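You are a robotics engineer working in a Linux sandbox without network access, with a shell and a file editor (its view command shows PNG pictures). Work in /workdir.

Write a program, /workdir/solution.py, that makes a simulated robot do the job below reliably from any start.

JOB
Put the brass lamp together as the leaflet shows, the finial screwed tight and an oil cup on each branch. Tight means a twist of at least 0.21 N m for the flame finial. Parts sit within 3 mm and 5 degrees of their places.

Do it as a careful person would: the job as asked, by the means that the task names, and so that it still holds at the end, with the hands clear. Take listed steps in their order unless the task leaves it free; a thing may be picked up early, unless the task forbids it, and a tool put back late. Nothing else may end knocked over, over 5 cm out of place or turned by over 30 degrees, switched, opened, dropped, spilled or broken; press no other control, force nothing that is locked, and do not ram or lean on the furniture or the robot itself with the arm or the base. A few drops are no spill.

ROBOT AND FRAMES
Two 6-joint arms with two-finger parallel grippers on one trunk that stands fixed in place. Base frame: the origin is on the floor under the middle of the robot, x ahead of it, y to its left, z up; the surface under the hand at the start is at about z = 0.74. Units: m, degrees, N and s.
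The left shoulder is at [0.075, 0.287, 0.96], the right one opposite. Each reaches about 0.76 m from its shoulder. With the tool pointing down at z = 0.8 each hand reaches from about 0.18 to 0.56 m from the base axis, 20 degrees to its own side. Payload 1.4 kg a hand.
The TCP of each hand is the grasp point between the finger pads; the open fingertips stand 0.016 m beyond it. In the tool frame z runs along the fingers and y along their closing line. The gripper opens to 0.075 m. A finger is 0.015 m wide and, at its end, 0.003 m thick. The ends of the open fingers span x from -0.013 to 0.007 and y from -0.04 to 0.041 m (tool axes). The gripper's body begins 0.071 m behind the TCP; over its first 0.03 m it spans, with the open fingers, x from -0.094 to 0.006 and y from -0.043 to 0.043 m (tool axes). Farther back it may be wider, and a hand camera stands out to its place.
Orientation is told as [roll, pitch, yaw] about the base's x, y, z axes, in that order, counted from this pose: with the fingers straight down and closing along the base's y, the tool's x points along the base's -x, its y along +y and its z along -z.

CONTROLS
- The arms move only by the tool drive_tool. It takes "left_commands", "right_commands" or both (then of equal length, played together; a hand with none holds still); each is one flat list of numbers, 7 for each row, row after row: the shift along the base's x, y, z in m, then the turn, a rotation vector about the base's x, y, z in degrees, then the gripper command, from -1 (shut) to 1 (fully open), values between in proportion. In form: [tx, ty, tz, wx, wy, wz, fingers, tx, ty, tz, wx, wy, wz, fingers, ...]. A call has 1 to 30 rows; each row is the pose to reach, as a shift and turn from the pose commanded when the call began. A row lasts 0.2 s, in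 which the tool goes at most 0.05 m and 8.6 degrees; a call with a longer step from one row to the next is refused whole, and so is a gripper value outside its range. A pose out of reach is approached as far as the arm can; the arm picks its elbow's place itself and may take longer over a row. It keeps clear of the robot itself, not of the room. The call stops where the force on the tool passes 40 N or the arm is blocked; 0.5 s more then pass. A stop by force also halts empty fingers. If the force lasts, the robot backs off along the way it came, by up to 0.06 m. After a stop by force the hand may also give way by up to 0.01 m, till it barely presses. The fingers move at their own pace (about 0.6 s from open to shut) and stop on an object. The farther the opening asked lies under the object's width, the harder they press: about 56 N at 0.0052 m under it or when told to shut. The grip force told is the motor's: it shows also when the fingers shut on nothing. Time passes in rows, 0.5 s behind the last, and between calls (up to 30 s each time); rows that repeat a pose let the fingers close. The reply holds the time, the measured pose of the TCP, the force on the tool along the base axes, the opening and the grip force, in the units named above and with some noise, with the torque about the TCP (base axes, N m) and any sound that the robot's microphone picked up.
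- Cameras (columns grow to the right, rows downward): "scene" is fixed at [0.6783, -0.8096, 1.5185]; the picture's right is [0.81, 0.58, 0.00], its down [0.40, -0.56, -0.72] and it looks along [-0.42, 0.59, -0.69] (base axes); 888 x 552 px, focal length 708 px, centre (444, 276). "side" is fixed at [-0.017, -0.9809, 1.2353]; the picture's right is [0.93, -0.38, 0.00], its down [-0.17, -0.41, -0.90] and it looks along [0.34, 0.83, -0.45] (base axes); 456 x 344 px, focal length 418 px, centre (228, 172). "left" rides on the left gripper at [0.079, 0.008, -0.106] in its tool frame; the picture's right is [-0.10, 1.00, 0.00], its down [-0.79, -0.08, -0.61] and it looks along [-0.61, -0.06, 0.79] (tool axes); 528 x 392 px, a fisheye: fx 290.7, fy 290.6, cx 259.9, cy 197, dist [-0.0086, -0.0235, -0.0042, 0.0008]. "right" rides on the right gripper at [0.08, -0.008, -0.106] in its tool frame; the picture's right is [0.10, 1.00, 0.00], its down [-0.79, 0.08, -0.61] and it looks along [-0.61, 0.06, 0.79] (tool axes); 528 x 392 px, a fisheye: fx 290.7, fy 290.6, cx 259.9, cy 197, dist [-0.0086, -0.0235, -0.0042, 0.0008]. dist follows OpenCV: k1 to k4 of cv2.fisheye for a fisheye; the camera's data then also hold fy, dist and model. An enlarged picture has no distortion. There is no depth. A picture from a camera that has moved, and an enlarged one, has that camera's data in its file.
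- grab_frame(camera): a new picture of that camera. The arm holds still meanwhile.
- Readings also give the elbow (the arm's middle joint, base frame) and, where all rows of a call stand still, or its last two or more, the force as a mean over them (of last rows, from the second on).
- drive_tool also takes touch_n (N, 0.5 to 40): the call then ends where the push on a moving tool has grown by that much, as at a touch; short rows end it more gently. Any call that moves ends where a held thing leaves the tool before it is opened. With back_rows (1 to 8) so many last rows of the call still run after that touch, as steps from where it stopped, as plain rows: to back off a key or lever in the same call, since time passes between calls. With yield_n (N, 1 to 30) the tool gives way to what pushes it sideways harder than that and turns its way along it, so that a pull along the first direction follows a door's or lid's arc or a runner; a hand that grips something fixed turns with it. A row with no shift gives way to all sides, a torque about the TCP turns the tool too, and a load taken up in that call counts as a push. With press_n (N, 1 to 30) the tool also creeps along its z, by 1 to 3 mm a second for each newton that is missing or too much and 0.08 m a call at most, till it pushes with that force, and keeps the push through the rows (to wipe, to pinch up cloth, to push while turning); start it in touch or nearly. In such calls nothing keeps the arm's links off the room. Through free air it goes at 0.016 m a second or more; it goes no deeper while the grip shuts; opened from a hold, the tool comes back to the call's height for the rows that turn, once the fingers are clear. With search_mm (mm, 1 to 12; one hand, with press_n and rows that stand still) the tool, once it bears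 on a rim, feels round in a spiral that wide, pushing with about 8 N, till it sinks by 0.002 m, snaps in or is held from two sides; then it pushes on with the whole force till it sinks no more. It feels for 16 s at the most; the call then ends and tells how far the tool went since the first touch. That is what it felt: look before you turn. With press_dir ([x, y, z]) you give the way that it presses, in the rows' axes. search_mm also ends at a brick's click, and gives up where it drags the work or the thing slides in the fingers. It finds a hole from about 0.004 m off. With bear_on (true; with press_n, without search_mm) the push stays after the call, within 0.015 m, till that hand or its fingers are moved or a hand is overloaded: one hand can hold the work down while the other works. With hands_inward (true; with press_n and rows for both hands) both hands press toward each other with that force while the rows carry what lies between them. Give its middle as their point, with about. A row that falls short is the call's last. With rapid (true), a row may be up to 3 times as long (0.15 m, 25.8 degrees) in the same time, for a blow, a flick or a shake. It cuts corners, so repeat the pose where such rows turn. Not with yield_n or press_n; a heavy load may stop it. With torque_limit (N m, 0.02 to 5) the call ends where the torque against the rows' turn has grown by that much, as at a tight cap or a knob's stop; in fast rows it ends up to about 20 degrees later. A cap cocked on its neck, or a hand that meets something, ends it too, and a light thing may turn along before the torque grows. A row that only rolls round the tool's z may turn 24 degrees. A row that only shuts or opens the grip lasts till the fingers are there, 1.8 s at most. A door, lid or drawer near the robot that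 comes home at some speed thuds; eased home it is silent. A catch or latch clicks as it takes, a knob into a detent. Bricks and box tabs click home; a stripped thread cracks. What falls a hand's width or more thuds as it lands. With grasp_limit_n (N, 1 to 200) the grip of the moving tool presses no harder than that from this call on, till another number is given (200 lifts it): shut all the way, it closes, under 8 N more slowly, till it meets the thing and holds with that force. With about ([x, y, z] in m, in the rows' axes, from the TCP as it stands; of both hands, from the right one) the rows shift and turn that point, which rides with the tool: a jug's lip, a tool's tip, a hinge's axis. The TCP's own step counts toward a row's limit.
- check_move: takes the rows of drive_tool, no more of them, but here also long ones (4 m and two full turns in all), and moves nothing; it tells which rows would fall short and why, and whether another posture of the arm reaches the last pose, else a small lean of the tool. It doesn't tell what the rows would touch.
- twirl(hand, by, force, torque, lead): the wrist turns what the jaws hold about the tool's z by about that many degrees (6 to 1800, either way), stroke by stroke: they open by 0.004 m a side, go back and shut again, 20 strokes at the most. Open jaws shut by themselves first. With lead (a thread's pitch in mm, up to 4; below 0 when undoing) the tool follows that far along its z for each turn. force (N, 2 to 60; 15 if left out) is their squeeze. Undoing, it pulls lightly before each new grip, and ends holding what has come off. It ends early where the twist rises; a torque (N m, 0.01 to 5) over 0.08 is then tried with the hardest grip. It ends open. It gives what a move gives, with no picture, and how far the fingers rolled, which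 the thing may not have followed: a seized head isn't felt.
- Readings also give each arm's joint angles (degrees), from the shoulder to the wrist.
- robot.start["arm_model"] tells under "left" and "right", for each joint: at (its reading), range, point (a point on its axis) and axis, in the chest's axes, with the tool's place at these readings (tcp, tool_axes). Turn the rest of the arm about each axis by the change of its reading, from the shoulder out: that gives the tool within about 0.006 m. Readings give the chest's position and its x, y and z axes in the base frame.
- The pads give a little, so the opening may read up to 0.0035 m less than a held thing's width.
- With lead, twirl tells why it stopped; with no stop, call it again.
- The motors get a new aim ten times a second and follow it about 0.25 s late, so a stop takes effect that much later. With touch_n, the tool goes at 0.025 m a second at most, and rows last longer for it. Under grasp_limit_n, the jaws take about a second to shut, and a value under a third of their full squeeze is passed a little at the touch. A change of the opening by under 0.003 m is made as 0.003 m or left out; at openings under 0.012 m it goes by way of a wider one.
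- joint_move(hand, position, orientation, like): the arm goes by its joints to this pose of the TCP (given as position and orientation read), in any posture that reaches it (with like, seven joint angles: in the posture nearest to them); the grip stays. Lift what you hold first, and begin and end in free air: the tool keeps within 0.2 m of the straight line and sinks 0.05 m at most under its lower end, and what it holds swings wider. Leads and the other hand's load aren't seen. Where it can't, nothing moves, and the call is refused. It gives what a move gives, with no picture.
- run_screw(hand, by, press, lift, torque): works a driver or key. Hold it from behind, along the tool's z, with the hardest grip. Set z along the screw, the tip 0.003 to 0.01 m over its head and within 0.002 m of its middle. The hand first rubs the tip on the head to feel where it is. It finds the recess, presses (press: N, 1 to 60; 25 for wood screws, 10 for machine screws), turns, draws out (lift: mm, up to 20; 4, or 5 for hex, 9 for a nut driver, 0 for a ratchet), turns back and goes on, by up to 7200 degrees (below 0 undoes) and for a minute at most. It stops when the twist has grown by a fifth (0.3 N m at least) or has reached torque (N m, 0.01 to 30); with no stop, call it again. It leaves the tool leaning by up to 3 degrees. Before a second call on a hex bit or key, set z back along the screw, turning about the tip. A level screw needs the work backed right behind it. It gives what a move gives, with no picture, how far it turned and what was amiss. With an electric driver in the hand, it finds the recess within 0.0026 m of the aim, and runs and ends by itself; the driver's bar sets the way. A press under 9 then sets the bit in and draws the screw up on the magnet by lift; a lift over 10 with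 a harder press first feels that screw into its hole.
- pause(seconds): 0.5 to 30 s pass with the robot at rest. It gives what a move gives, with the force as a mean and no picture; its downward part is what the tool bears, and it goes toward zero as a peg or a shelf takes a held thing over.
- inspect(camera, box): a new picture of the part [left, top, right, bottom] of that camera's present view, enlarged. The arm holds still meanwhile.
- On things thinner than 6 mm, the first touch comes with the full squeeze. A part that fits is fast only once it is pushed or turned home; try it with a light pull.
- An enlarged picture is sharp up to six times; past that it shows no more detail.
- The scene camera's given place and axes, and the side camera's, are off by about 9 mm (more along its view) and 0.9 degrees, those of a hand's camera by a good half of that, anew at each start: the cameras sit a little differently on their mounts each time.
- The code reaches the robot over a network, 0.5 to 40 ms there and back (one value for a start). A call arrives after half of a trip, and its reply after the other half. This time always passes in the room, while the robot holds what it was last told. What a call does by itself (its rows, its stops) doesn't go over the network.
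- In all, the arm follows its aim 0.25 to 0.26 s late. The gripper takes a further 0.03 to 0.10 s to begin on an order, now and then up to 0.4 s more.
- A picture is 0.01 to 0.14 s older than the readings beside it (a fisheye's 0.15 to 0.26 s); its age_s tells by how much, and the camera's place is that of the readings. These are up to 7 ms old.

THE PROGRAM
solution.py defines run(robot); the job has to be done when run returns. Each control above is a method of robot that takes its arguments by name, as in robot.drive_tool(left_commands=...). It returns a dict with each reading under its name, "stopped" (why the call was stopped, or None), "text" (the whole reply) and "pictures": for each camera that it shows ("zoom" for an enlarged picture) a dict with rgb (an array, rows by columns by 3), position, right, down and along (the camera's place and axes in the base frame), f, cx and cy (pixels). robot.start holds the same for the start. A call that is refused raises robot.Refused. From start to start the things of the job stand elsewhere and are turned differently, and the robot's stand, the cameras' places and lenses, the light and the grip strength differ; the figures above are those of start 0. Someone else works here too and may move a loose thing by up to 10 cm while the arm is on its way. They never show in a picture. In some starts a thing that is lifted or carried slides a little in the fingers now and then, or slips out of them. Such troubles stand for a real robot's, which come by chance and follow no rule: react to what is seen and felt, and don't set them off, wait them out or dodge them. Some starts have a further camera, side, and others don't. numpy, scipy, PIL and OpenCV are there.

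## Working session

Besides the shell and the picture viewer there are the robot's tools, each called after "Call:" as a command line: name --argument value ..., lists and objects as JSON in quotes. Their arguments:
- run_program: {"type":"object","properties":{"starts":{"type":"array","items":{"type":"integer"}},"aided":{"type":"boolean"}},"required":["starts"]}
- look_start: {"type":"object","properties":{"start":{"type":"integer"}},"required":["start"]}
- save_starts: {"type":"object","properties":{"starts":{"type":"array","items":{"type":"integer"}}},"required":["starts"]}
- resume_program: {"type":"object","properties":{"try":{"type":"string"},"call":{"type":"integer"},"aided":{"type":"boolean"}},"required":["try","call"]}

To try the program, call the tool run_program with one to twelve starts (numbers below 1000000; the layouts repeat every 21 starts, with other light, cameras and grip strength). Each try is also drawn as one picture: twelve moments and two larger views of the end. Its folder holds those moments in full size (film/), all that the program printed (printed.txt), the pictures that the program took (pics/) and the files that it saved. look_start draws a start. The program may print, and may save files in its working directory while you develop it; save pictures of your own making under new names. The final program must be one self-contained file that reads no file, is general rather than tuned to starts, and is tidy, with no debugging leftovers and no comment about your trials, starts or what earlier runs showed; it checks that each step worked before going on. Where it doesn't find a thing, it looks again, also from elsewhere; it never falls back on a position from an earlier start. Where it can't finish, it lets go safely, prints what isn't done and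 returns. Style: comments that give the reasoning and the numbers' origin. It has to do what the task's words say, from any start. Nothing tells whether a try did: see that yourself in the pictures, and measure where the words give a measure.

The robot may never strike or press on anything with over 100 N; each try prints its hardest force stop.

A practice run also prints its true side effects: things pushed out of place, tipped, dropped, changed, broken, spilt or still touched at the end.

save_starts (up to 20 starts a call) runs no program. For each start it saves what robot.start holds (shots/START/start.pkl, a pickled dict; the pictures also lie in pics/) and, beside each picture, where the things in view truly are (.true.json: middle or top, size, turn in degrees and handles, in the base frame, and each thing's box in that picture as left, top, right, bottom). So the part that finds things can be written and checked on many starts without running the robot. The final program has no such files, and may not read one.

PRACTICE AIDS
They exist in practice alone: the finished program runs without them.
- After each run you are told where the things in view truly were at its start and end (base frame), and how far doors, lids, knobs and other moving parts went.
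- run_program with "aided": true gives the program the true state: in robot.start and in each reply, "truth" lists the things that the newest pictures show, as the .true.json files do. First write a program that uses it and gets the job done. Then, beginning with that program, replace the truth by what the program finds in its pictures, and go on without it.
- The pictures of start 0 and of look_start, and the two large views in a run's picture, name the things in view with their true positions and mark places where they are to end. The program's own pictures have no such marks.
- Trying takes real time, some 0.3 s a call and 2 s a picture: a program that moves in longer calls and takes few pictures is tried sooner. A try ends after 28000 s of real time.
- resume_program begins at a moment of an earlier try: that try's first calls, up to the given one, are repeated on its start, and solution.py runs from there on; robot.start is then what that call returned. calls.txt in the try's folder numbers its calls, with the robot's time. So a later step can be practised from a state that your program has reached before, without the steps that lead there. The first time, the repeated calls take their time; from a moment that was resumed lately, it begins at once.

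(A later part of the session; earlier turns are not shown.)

View /workdir/v/a.png

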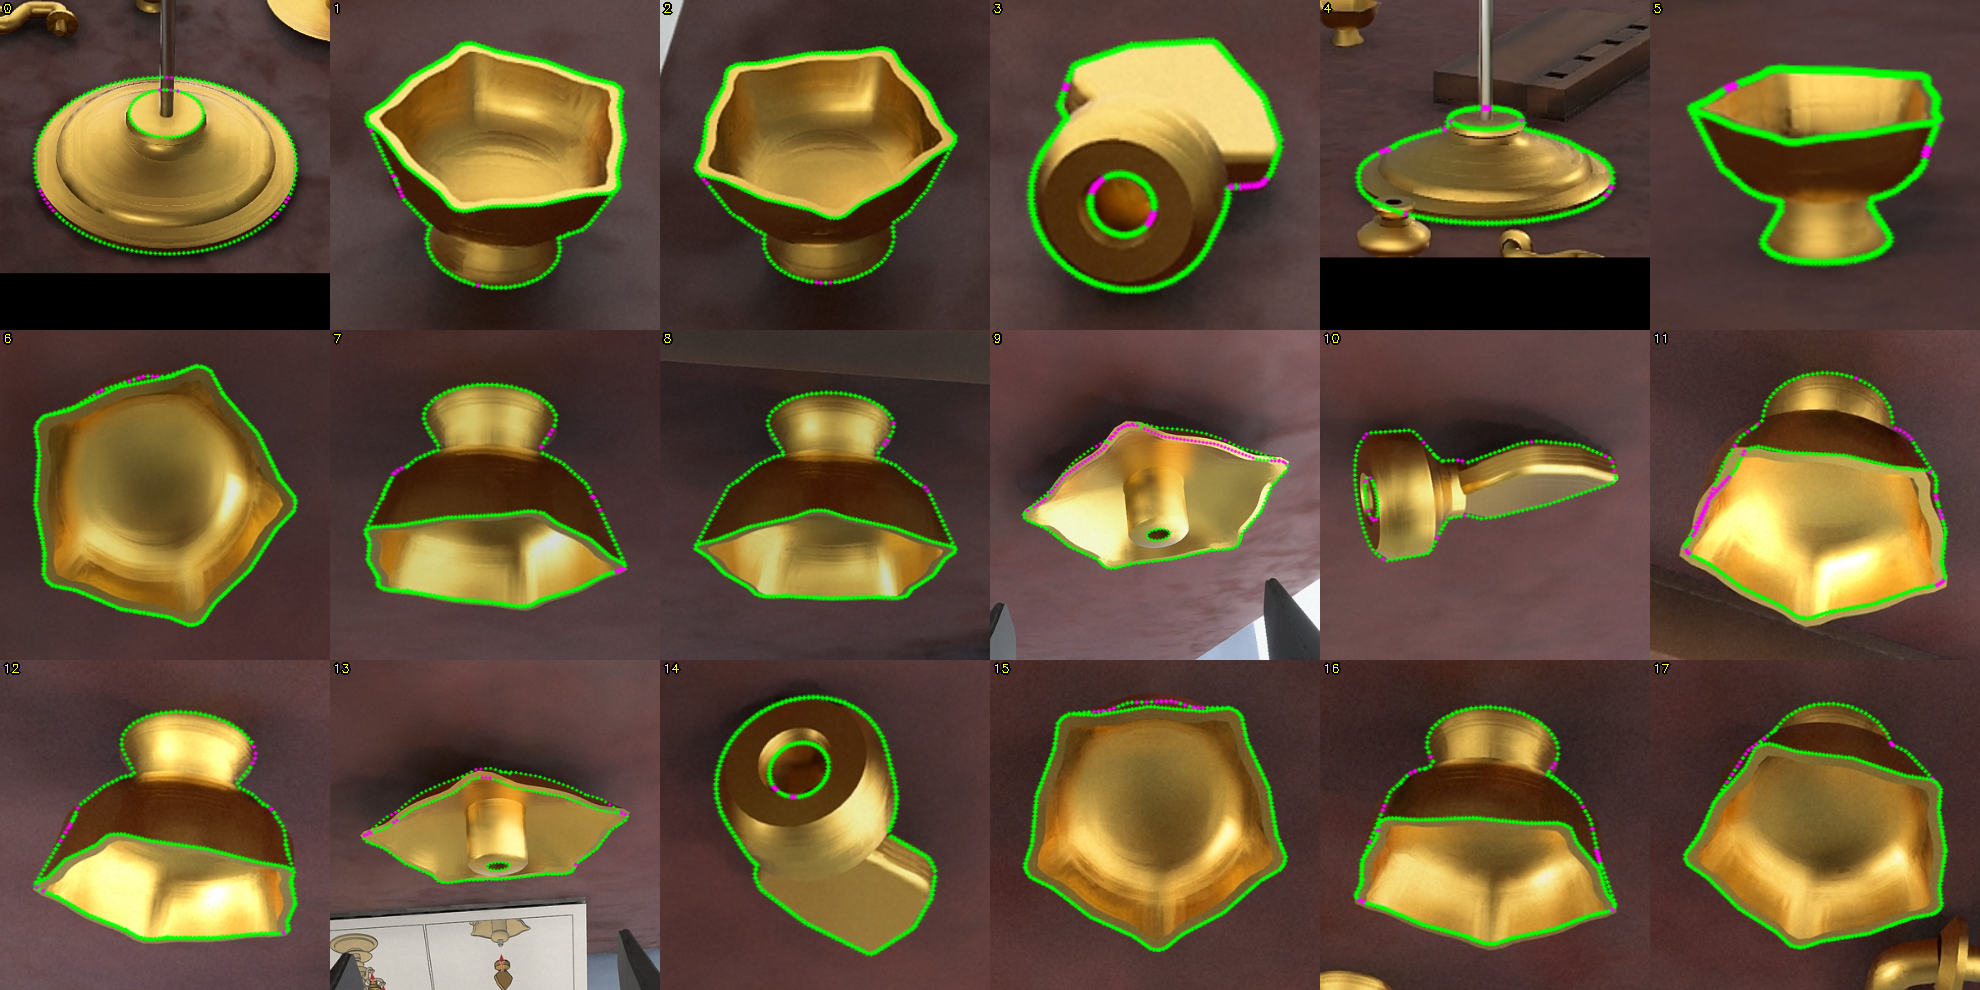

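```bash
cd /workdir; ls; ls src tools; wc -l src/*.py tools/*.py
```

```text
pics
runs
shots
solution.py
src
start0
tools
v
src:
__pycache__
arm0.py
dims.py
fit.py
kin.py
models.py
shapes.py
view.py

tools:
dbg.py
mont.py
parfit.py
rect.py
t1.py
t2.py
   46 src/arm0.py
   14 src/dims.py
  251 src/fit.py
  103 src/kin.py
   66 src/models.py
  175 src/shapes.py
   37 src/view.py
   25 tools/dbg.py
   14 tools/mont.py
   47 tools/parfit.py
   17 tools/rect.py
   33 tools/t1.py
   40 tools/t2.py
  868 total
```

```bash
cd /workdir; cat src/kin.py src/view.py src/arm0.py
```

```text
import numpy as np
from scipy.spatial.transform import Rotation

DOWN = np.diag([-1.0, 1.0, -1.0])
UP = np.array([0.0, 0.0, 1.0])
SIDES = ('left', 'right')


def unit(v):
    v = np.asarray(v, float)
    return v / (np.linalg.norm(v) + 1e-12)


def rot(v):
    """Rotation matrix of a rotation vector in radians."""
    x, y, z = (float(c) for c in v)
    a = (x * x + y * y + z * z) ** 0.5
    K = np.array([[0, -z, y], [z, 0, -x], [-y, x, 0]])
    if a < 1e-9:
        return np.eye(3) + K
    return np.eye(3) + np.sin(a) / a * K + (1 - np.cos(a)) / (a * a) * (K @ K)


def rotvec(R):
    return Rotation.from_matrix(R).as_rotvec()


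def turn(axis, degrees):
    return rot(unit(axis) * np.radians(degrees))


def pose(R=np.eye(3), p=(0, 0, 0)):
    T = np.eye(4)
    T[:3, :3], T[:3, 3] = R, p
    return T


def inv(T):
    return pose(T[:3, :3].T, -T[:3, :3].T @ T[:3, 3])


def apply(T, p):
    return np.asarray(p) @ T[:3, :3].T + T[:3, 3]


SHOULDER = {'left': np.array([0.06, 0.3, 0.96]), 'right': np.array([0.06, -0.3, 0.96])}
YAW_SIGN = {'left': -1.0, 'right': 1.0}
UPPER, FORE, FORE_BEND, WRIST = 0.264, 0.2523, np.radians(13.76), 0.074
TCP_OFF = np.array([0.044, 0.0, 0.1663])
Q_LOW = np.array([-148, -88, 2, -88, 2, -118.0])
Q_HIGH = np.array([173, 118, 175, 88, 178, 118.0])


def fk(side, q):
    """q: six angles (deg). Gives TCP pose and shoulder, elbow, wrist, hand points"""
    s = YAW_SIGN[side]
    a = np.radians(q)
    h = np.array([np.cos(s * a[0]), np.sin(s * a[0]), 0.0])
    n = np.array([-h[1], h[0], 0.0])
    d = lambda t: h * np.sin(t) + UP * np.cos(t)
    p2 = SHOULDER[side] + 0.02 * h
    p3 = p2 + UPPER * d(a[1])
    p4 = p3 + FORE * d(a[1] + a[2] - FORE_BEND)
    t = a[1] + a[2] + a[3]
    u, w = d(t), d(t + np.pi / 2)
    p5 = p4 + WRIST * u
    b = s * (np.pi / 2 - a[4])
    z = u * np.cos(b) + n * np.sin(b)
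    y0 = np.cross(z, w)
    c = s * a[5]
    x = w * np.cos(c) + y0 * np.sin(c)
    R = np.stack([x, np.cross(z, x), z], 1)
    return pose(R, p5 + R @ TCP_OFF), np.array([p2, p3, p4, p5])


def ik(side, T):
    """T: (...,4,4). Gives angles (...,6) and margin in degrees (negative if out of reach)"""
    s = YAW_SIGN[side]
    R, p = T[..., :3, :3], T[..., :3, 3]
    W = p - R @ TCP_OFF - SHOULDER[side]
    yaw = np.arctan2(W[..., 1], W[..., 0])
    h = np.stack([np.cos(yaw), np.sin(yaw), 0 * yaw], -1)
    n = np.stack([-np.sin(yaw), np.cos(yaw), 0 * yaw], -1)
    x, z = R[..., 0], R[..., 2]
    b = np.arcsin(np.clip((z * n).sum(-1), -1, 1))
    t = np.arctan2((z * h).sum(-1), z[..., 2])
    t = np.where(t < -np.pi / 3, t + 2 * np.pi, t)
    w = h * np.cos(t)[..., None] - UP * np.sin(t)[..., None]
    c = np.arctan2((x * np.cross(z, w)).sum(-1), (x * w).sum(-1))
    r = np.hypot(W[..., 0], W[..., 1]) - 0.02 - WRIST * np.sin(t)
    v = W[..., 2] - WRIST * np.cos(t)
    L = np.hypot(r, v)
    e = np.arccos(np.clip((L * L - UPPER ** 2 - FORE ** 2) / (2 * UPPER * FORE), -1, 1))
    a2 = np.arctan2(r, v) - np.arctan2(FORE * np.sin(e), UPPER + FORE * np.cos(e))
    a3 = e + FORE_BEND
    q = np.degrees(np.stack([s * yaw, a2, a3, t - a2 - a3, np.pi / 2 - s * b, s * c], -1))
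    margin = np.minimum(q - Q_LOW, Q_HIGH - q).min(-1)
    return q, np.minimum(margin, (UPPER + FORE - L) * 1000)


def read_pose(r, side):
    R = Rotation.from_euler('xyz', r[side + '_orientation'], degrees=True).as_matrix() @ DOWN
    return pose(R, r[side + '_position'])
import cv2
from kin import *


class View:
    """One picture with its lens."""

    def __init__(self, pic):
        self.rgb = pic['rgb']
        self.h, self.w = self.rgb.shape[:2]
        U, _, Vt = np.linalg.svd(np.stack([pic['right'], pic['down'], pic['along']], 1))
        self.read = pose(U @ Vt, pic['position'])
        self.f, self.c = pic['f'], np.array([pic['cx'], pic['cy']])
        self.dist = pic.get('dist')
        if self.dist is None:
            self.c = self.c - 0.5

    def project(self, P):
        """Pixels of points given in the camera's axes."""
        if self.dist is None:
            return P[..., :2] / np.maximum(P[..., 2:], 1e-3) * self.f + self.c
        r = np.hypot(P[..., 0], P[..., 1]) + 1e-9
        a = np.minimum(np.arctan2(r, P[..., 2]), 1.45)
        k, b = self.dist, a * a
        return P[..., :2] * (self.f * a * (1 + b * (k[0] + b * (k[1] + b * (k[2] + b * k[3])))) / r)[..., None] + self.c

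    def rays(self, px):
        m = (np.asarray(px, float) - self.c) / self.f
        if self.dist is not None:
            d = np.hypot(m[..., 0], m[..., 1]) + 1e-9
            a, k = d, self.dist
            for _ in range(8):
                b = a * a
                a = np.minimum(d / (1 + b * (k[0] + b * (k[1] + b * (k[2] + b * k[3])))), 1.45)
            m = m * (np.tan(a) / d)[..., None]
        v = np.concatenate([m, np.ones_like(m[..., :1])], -1)
        return v / np.linalg.norm(v, axis=-1, keepdims=True)
from view import *

def tilted(az, tilt, roll=0.0):
    """tool leaning by tilt, fingers pointing toward azimuth az; roll 0: camera under"""
    return turn(UP, az) @ turn([0, 1, 0], -tilt) @ turn(UP, roll) @ DOWN

class Arm:
    def __init__(self, robot, side):
        self.robot, self.side = robot, side
        self.note(robot.start); self.cmd = self.T.copy(); self.grip = 1.0
        self.lens = View(robot.start['pictures'][side])
        self.mount = inv(self.T) @ self.lens.read
    def note(self, r):
        s = self.side; self.r = r
        self.T = read_pose(r, s); self.q = np.array(r[s + '_joint angles'])[[0, 1, 3, 4, 5, 6]]
        self.width = r[s + '_grip_width']; self.force = np.array(r[s + '_contact_force'])
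    def play(self, poses, **kw):
        while poses:
            rows = []
            for T in poses[:30]:
                w = np.degrees(rotvec(T[:3, :3] @ self.cmd[:3, :3].T))
                if np.linalg.norm(w) > 150 and rows: break
                rows.append([*(T[:3, 3] - self.cmd[:3, 3]), *w, self.grip])
            r = self.robot.drive_tool(**{self.side + '_commands': [float(v) for row in rows for v in row]}, **kw)
            self.note(r); self.cmd = poses[len(rows) - 1].copy(); poses = poses[len(rows):]
            if r['stopped']:
                self.cmd = self.T.copy(); break
        return r
    def line(self, T, speed=0.03, spin=6, hold=0, **kw):
        d = T[:3, 3] - self.cmd[:3, 3]; w = rotvec(T[:3, :3] @ self.cmd[:3, :3].T)
        n = int(max(np.linalg.norm(d) / speed, np.degrees(np.linalg.norm(w)) / spin)) + 1
        return self.play([pose(rot(w * k / n) @ self.cmd[:3, :3], self.cmd[:3, 3] + d * k / n) for k in range(1, n + 1)] + [T] * hold, **kw)
    def shift(self, d, **kw):
        return self.line(pose(self.cmd[:3, :3], self.cmd[:3, 3] + d), **kw)
    def swing(self, T, hold=1):
        q0, q1 = ik(self.side, self.cmd)[0], ik(self.side, T)[0]
        P = [fk(self.side, q0 + (q1 - q0) * t)[0] for t in np.linspace(0, 1, 21)]
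        step = max(max(np.linalg.norm(a[:3, 3] - b[:3, 3]) / 0.04, np.degrees(np.linalg.norm(rotvec(a[:3, :3] @ b[:3, :3].T))) / 7.5) for a, b in zip(P, P[1:]))
        n = int(step * 20) + 1
        return self.play([fk(self.side, q0 + (q1 - q0) * k / n)[0] for k in range(1, n + 1)] + [T] * hold)
    def set_grip(self, width, rows=1, **kw):
        self.grip = float(np.clip(width / 0.0375 - 1, -1, 1))
        return self.play([self.cmd] * rows, **kw)
    def zoom_box(self, X, radius):
        P = apply(inv(self.T @ self.mount), X); u = self.lens.project(P); h = radius / np.linalg.norm(P) * self.lens.f
        return [int(max(0, u[0] - h)), int(max(0, u[1] - h)), int(min(528, u[0] + h)), int(min(392, u[1] + h))]
```

```bash
cd /workdir; cat src/shapes.py src/dims.py src/models.py
```

```text
from scipy.spatial import ConvexHull
from view import *

BRASS, HOLE, CREASE, PLAIN = range(4)


class Shape:
    """A solid made of convex pieces, with the sharp edges that show inside its outline."""

    def __init__(self, kind=BRASS):
        self.kind = kind
        self.pts, self.hulls, self.lines = np.zeros((0, 3)), [], []
        self.planes = None

    def points(self, mm):
        mm = np.asarray(mm, float)
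        index = len(self.pts) + np.arange(mm.size // 3).reshape(mm.shape[:-1])
        self.pts = np.vstack([self.pts, mm.reshape(-1, 3) / 1000])
        return index

    def piece(self, mm):
        self.hulls.append(self.points(mm).ravel())
        return self

    def lathe(self, profile, at=(0, 0), n=36):
        """A turned body from (radius, height) pairs, cut into convex pieces at its hollows."""
        rings = self.points([circle(r, z, n, at) for r, z in profile])
        d = np.diff(np.array(profile, float), axis=0)
        hollows = 1 + np.flatnonzero(d[:-1, 0] * d[1:, 1] - d[:-1, 1] * d[1:, 0] < 0)
        cuts = [0, *hollows, len(profile) - 1]
        self.hulls += [rings[a:b + 1].ravel() for a, b in zip(cuts, cuts[1:])]
        return self

    def edge(self, mm, kind, facing=1):
        """A closed sharp edge, counter-clockwise from above, on a face that looks up (1) or down (-1)."""
        i = self.points(mm)[::facing]
        self.lines.append(np.stack([i, np.roll(i, -1), 0 * i + kind, 0 * i + facing], 1))
        return self

    def finish(self):
        self.lines = np.vstack(self.lines) if self.lines else np.zeros((0, 4), int)
        self.centre = (self.pts.min(0) + self.pts.max(0)) / 2
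        self.radius = np.linalg.norm(self.pts - self.centre, axis=1).max()
        return self

    def bounds(self):
        """Supporting planes of each piece: its own faces where they are few, else an even choice of them."""
        if self.planes is None:
            planes, balls = [], []
            for h in self.hulls:
                P = self.pts[h]
                hull = ConvexHull(P, qhull_options='QJ')
                tri = P[hull.simplices]
                area = np.linalg.norm(np.cross(tri[:, 1] - tri[:, 0], tri[:, 2] - tri[:, 0]), axis=1)
                normals = hull.equations[:, :3]
                chosen, near = [], np.full(len(normals), -1.0)
                for _ in range(48):
                    chosen.append(normals[np.argmax((1 - near) * area ** 0.25)])
                    near = np.maximum(near, normals @ chosen[-1])
                N = np.array(chosen)
                planes.append(np.column_stack([N, (P @ N.T).max(0)]))
                c = (P.min(0) + P.max(0)) / 2
                balls.append([*c, np.linalg.norm(P - c, axis=1).max()])
            self.planes, self.balls = np.array(planes), np.array(balls)
        return self.planes, self.balls

    def hides(self, eye, X, margin):
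        """Which of the points X the shape, grown by margin, hides from the eye (all in its own axes)."""
        out = np.zeros(len(X), bool)
        D = X - eye
        L2 = (D * D).sum(1)
        c = self.centre - eye
        t = np.clip(D @ c / L2, 0, 1)
        if not (np.linalg.norm(D * t[:, None] - c, axis=1) < self.radius + margin).any():
            return out
        planes, balls = self.bounds()
        C = balls[:, :3] - eye
        along = D @ C.T
        t = np.clip(along / L2[:, None], 0, 1)
        i, h = np.nonzero((C * C).sum(1) - 2 * t * along + t * t * L2[:, None] < (balls[:, 3] + margin) ** 2)
        room = (planes[..., 3] + margin - planes[..., :3] @ eye)[h]
        rate = np.einsum('ijk,ik->ij', planes[h, :, :3], D[i])
        t = room / np.where(np.abs(rate) < 1e-12, 1e-12, rate)
        enter = np.where(rate < 0, t, 0).max(1)
        leave = np.where(rate >= 0, t, 1).min(1)
        out[i[enter < leave]] = True
        return out

    def flat(self, T, size):
        """Outline polygons and mask as a pinhole camera aimed at the shape sees them; T: shape in the camera."""
        P = apply(T, self.pts)
        z = unit(apply(T, self.centre))
        x = unit(np.cross([0, 1, 0], z))
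        Q = P @ np.stack([x, np.cross(z, x), z], 1)
        U = Q[:, :2] / np.maximum(Q[:, 2:], 0.01)
        U -= U.min(0)
        U = (U * (size / U.max()) + 4).astype(np.float32)
        mask = np.zeros((size + 9, size + 9), np.uint8)
        loops = [h[cv2.convexHull(U[h], returnPoints=False)[:, 0]] for h in self.hulls]
        fixed = (U * 16).astype(np.int32)
        for loop in loops:
            cv2.fillConvexPoly(mask, fixed[loop], 1, cv2.LINE_8, 4)
        return P, U, loops, mask

    def contour(self, view, T, count):
        """About count points of the outline and as many again, at most, of the sharp edges.

        Gives their ends and share along the model's edges, their pixels, outward normals and kinds."""
        P, U, loops, mask = self.flat(T, 360)
        a, b = np.concatenate(loops), np.concatenate([np.roll(loop, -1) for loop in loops])
        i, t = spread(np.linalg.norm(U[b] - U[a], axis=1), 1300 / count)
        a, b = a[i], b[i]
        d = U[b] - U[a]
        out = d[:, ::-1] * [1, -1] / np.linalg.norm(d, axis=1, keepdims=True)
        probe = np.rint(U[a] + d * t[:, None] + 2.0 * out).astype(int)
        keep = mask[probe[:, 1], probe[:, 0]] == 0
        a, b, t = a[keep], b[keep], t[keep]
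        kind = np.full(len(a), self.kind)
        if len(self.lines):
            eye = inv(T)[:3, 3]
            sight = eye - self.pts[self.lines[:, 0]]
            L = self.lines[sight[:, 2] * self.lines[:, 3] > 0.12 * np.linalg.norm(sight, axis=1)]
            if len(L):
                i, u = spread(np.linalg.norm(U[L[:, 1]] - U[L[:, 0]], axis=1), 1000 / count)
                L = L[i]
                X = self.pts[L[:, 0]] * (1 - u[:, None]) + self.pts[L[:, 1]] * u[:, None]
                keep = ~self.hides(eye, X + np.outer(L[:, 3], [0, 0, 0.0004]), -0.0003)
                a, b = np.concatenate([a, L[keep, 1]]), np.concatenate([b, L[keep, 0]])
                t, kind = np.concatenate([t, 1 - u[keep]]), np.concatenate([kind, L[keep, 2]])
        D = P[b] - P[a]
        X = P[a] + D * t[:, None]
        px = view.project(X)
        d = view.project(X + 0.01 * D) - px
        normal = d[:, ::-1] * [1, -1] / (np.linalg.norm(d, axis=1, keepdims=True) + 1e-12)
        return a, b, t, px, normal, kind


def spread(lengths, step):
    """Evenly spaced places along a chain of edges: edge numbers and shares."""
    ends = np.cumsum(lengths)
    s = np.arange(step / 2, ends[-1], step)
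    i = np.searchsorted(ends, s)
    return i, 1 - (ends[i] - s) / lengths[i]


def circle(r, z, n=36, at=(0, 0)):
    a = np.arange(n) * 2 * np.pi / n
    return np.stack([at[0] + r * np.cos(a), at[1] + r * np.sin(a), 0 * a + z], 1)


def ball(r, n=60):
    z = 1 - (2 * np.arange(n) + 1) / n
    a = np.arange(n) * 2.399963
    return r * np.stack([np.sqrt(1 - z * z) * np.cos(a), np.sqrt(1 - z * z) * np.sin(a), z], 1)


def rounded_box(low, high, r):
    low, high = np.array(low, float), np.array(high, float)
    corner = np.array([[1, 0, 0], [0, 1, 0], [0, 0, 1], [.71, .71, 0], [.71, 0, .71], [0, .71, .71], [.58, .58, .58]])
    signs = np.array([[x, y, z] for x in (-1, 1) for y in (-1, 1) for z in (-1, 1)])
    return (low + high) / 2 + signs[:, None] * ((high - low) / 2 - r + r * corner)


def lobed(shape, levels, floor):
    """A five-lipped bowl. Each level: height, and the radii 0, 3, 12, 24 and 36 degrees from a lip."""
    angles = np.radians([0, 3, 12, 24, 36, 48, 60, 69] + 72 * np.arange(5)[:, None]).ravel()
    rings = []
    for z, *radii in levels:
        r = np.tile(np.array(radii)[[0, 1, 2, 3, 4, 3, 2, 1]], 5)
        rings.append(np.stack([r * np.cos(angles), r * np.sin(angles), 0 * r + z], 1))
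    index = shape.points(rings)
    base = shape.points([circle(r, z, 20) for r, z in floor]).ravel()
    shape.hulls.append(np.concatenate([base, index.reshape(-1, 5, 8)[:, :, 2:7].ravel()]))
    shape.hulls += [index[:, np.arange(8 * k - 2, 8 * k + 3)].ravel() for k in range(5)]
    return shape.edge(rings[-1], CREASE)
DIMS = {
 'foot': [(74.7, 2.3), (74.89, 6.68), (64.0, 8.0), (61.0, 11.0), (60.01, 15.62), (48.25, 20.61), (34.14, 26.34), (19.0, 32.0), (19.0, 36.0), (22.48, 37.03), (21.05, 40.52)],
 'rod': [(3.97, 41.0), (3.98, 205.0), (3.97, 205.2), (3.8, 217.31), (2.93, 219.0)],
 'dish': [(14.0, 0.0), (35.0, 4.0), (44.96, 6.69), (49.94, 10.86), (50.07, 11.01), (12.0, 19.0), (11.0, 20.0), (4.48, 20.0)],
 'stout': [(10.46, -0.0), (11.48, 1.69), (9.9, 4.91), (7.25, 7.48), (11.09, 9.63), (10.05, 10.93), (16.59, 14.87), (19.36, 17.52), (4.52, 40.0)],
 'slim': [(10.47, -0.0), (11.48, 1.68), (8.04, 7.71), (7.9, 9.88), (11.04, 12.0), (8.74, 13.87), (11.25, 18.67), (13.19, 22.27), (4.52, 50.0)],
 'ring': [(28.99, 18.0), (12.14, 24.8), (4.83, 4.52)],
 'bead': [(9.88, 0.0), (13.37, 1.97), (14.94, 5.01), (14.91, 7.0), (4.56, 14.0)],
 'bowl': [(12.0, 0.0), (29.8, 3.3), (9.37, 42.0, 42.84, 39.36, 38.55, 38.44), (16.86, 51.26, 50.64, 44.49, 42.68, 42.9), (12.0, 25.0), (11.0, 26.0), (4.46, 26.0)],
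 'cup': [(11.61, 0.0), (12.21, 0.61), (8.72, 6.55), (8.38, 10.02), (15.78, 12.91), (16.14, 18.5, 19.59, 18.91, 18.99, 17.5), (28.0, 25.07, 24.86, 22.39, 21.48, 21.6), (3.8, 0.0)],
 'finial': [(11.65, -0.0), (13.06, 1.35), (12.85, 9.94), (7.67, 14.34), (6.08, 16.29), (5.88, 20.66), (6.5, 19.21), (15.14, 29.41), (15.51, 33.55), (10.54, 45.83), (0.83, 58.39), (3.0, 0.6), (4.47, 0.0)],
 'branch': [(5.91, 4.39, 16.0), (-3.83, 9.8, 5.78, 16.44), (4.98,), (3.87, 14.08), (10.59, 25.03), (15.86, 26.89), (26.6, 25.51), (36.23, 8.67), (45.08, 7.28), (54.52, 8.06), (59.06, 13.95), (59.91,), (6.0, 16.71), (9.93, 19.62), (9.95, 21.72), (3.97, 28.61), (2.6, 30.66), (19.79, 15.34, 6.99, 1.42)],
 'finger': [(16, 3, -5, 2), (2, 5, -12, 4.5), (-20, 6.5, -28, 13), (-40, 8, -42, 21), (-47, 8, -45, 22), (-36, -55), (-43, -80), (-47, -94), (12,)],
}
from shapes import *
from dims import DIMS


def mirrored(half, height):
    return list(half) + [(r, height - z) for r, z in half[::-1]]


def bore(s, r, height):
    return s.edge(circle(r, height, 24), HOLE).edge(circle(r, 0, 24), HOLE, -1)


def build(name, d):
    s = Shape(PLAIN if name in ('rod', 'finger') else BRASS)
    if name == 'foot':
        s.lathe(d, n=48).edge(circle(*d[-1]), CREASE)
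    elif name == 'rod':
        s.lathe(d, n=24)
    elif name == 'dish':
        bore(s.lathe(d[:5], n=48).lathe([(d[5][0], 9), *d[5:7]]), d[7][0], 20).edge(circle(*d[4], 48), CREASE)
    elif name in ('stout', 'slim'):
        h = 40 if name == 'stout' else 50
        bore(s.lathe(mirrored(d[:-1], h)), d[-1][0], h)
    elif name == 'bead':
        bore(s.lathe(mirrored(d[:-1], 14)[:4] + mirrored(d[:-1], 14)[5:]), d[-1][0], 14)
    elif name == 'ring':
        (R, h), (r0, r1), (w, b) = d
        bore(s.lathe([(R, 0), (R, h)], n=48), b, h).edge(circle(R, h, 48), CREASE)
        for k in range(4):
            s.edge(np.array([[r0, -w, h], [r1, -w, h], [r1, w, h], [r0, w, h]]) @ turn(UP, 90 * k).T, HOLE)
    elif name == 'bowl':
        bore(lobed(s, d[2:4], d[:2]).lathe([(d[4][0], 16), *d[4:6]]), d[6][0], 26)
    elif name == 'cup':
        lobed(s.lathe(d[:4], n=24), d[5:7], d[3:5]).edge(circle(d[7][0], 0, 24), HOLE, -1)
    elif name == 'finial':
        s.lathe(d[:6]).edge(circle(d[12][0], 0, 24), HOLE, -1)
        t, c = d[11]
        s.piece([[sx * (w - k), sy * (t - c + k), z - k * (i == 4)] for i, (w, z) in enumerate(d[6:11])
                 for k in (0, c) for sx in (-1, 1) for sy in (-1, 1)])
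    elif name == 'branch':
        (a, b, depth), (x0, x1, w, h), (r,) = d[:3]
        s.piece(rounded_box((-a, -b, -depth), (a, b, 0), 1.2)).piece(rounded_box((x0, -w, 0), (x1, w, h), 1.5))
        joints = [s.points(ball(r) + [x, 0, z]) for x, z in d[3:11]]
        s.hulls += [np.concatenate(pair) for pair in zip(joints, joints[1:])]
        at = (d[11][0], 0)
        s.lathe(d[12:15], at, 24).lathe([(d[15][0], d[14][1]), *d[15:17]], at, 16)
        x, z, r, t = d[17]
        s.piece([circle(r, y, 16)[:, [0, 2, 1]] + [x, 0, z] for y in (-t, t)])
    elif name == 'finger':
        cuts = [s.points([[front, 0, z], [back, 0, z], [back, 0.75 * t, z], [front, t, z]]) for z, front, back, t in d[:5]]
        s.hulls += [np.concatenate(pair) for pair in zip(cuts, cuts[1:])]
        flare = [(d[2][0], d[2][2]), *d[5:8]]
        for (z0, x0), (z1, x1) in zip(flare, flare[1:]):
            s.piece([[x, y, z] for y in (0, d[8][0]) for x, z in ((x0, z0), (x1, z1), (x1, -50), (x0, -50))])
    return s.finish()


def flipped(shape):
    """The mirror image across the plane y = 0."""
    s = Shape(shape.kind)
    s.pts, s.hulls = shape.pts * [1, -1, 1], shape.hulls
    return s.finish()


SHAPE = {name: build(name, d) for name, d in DIMS.items()}
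SHAPE['thumb'] = flipped(SHAPE['finger'])
```

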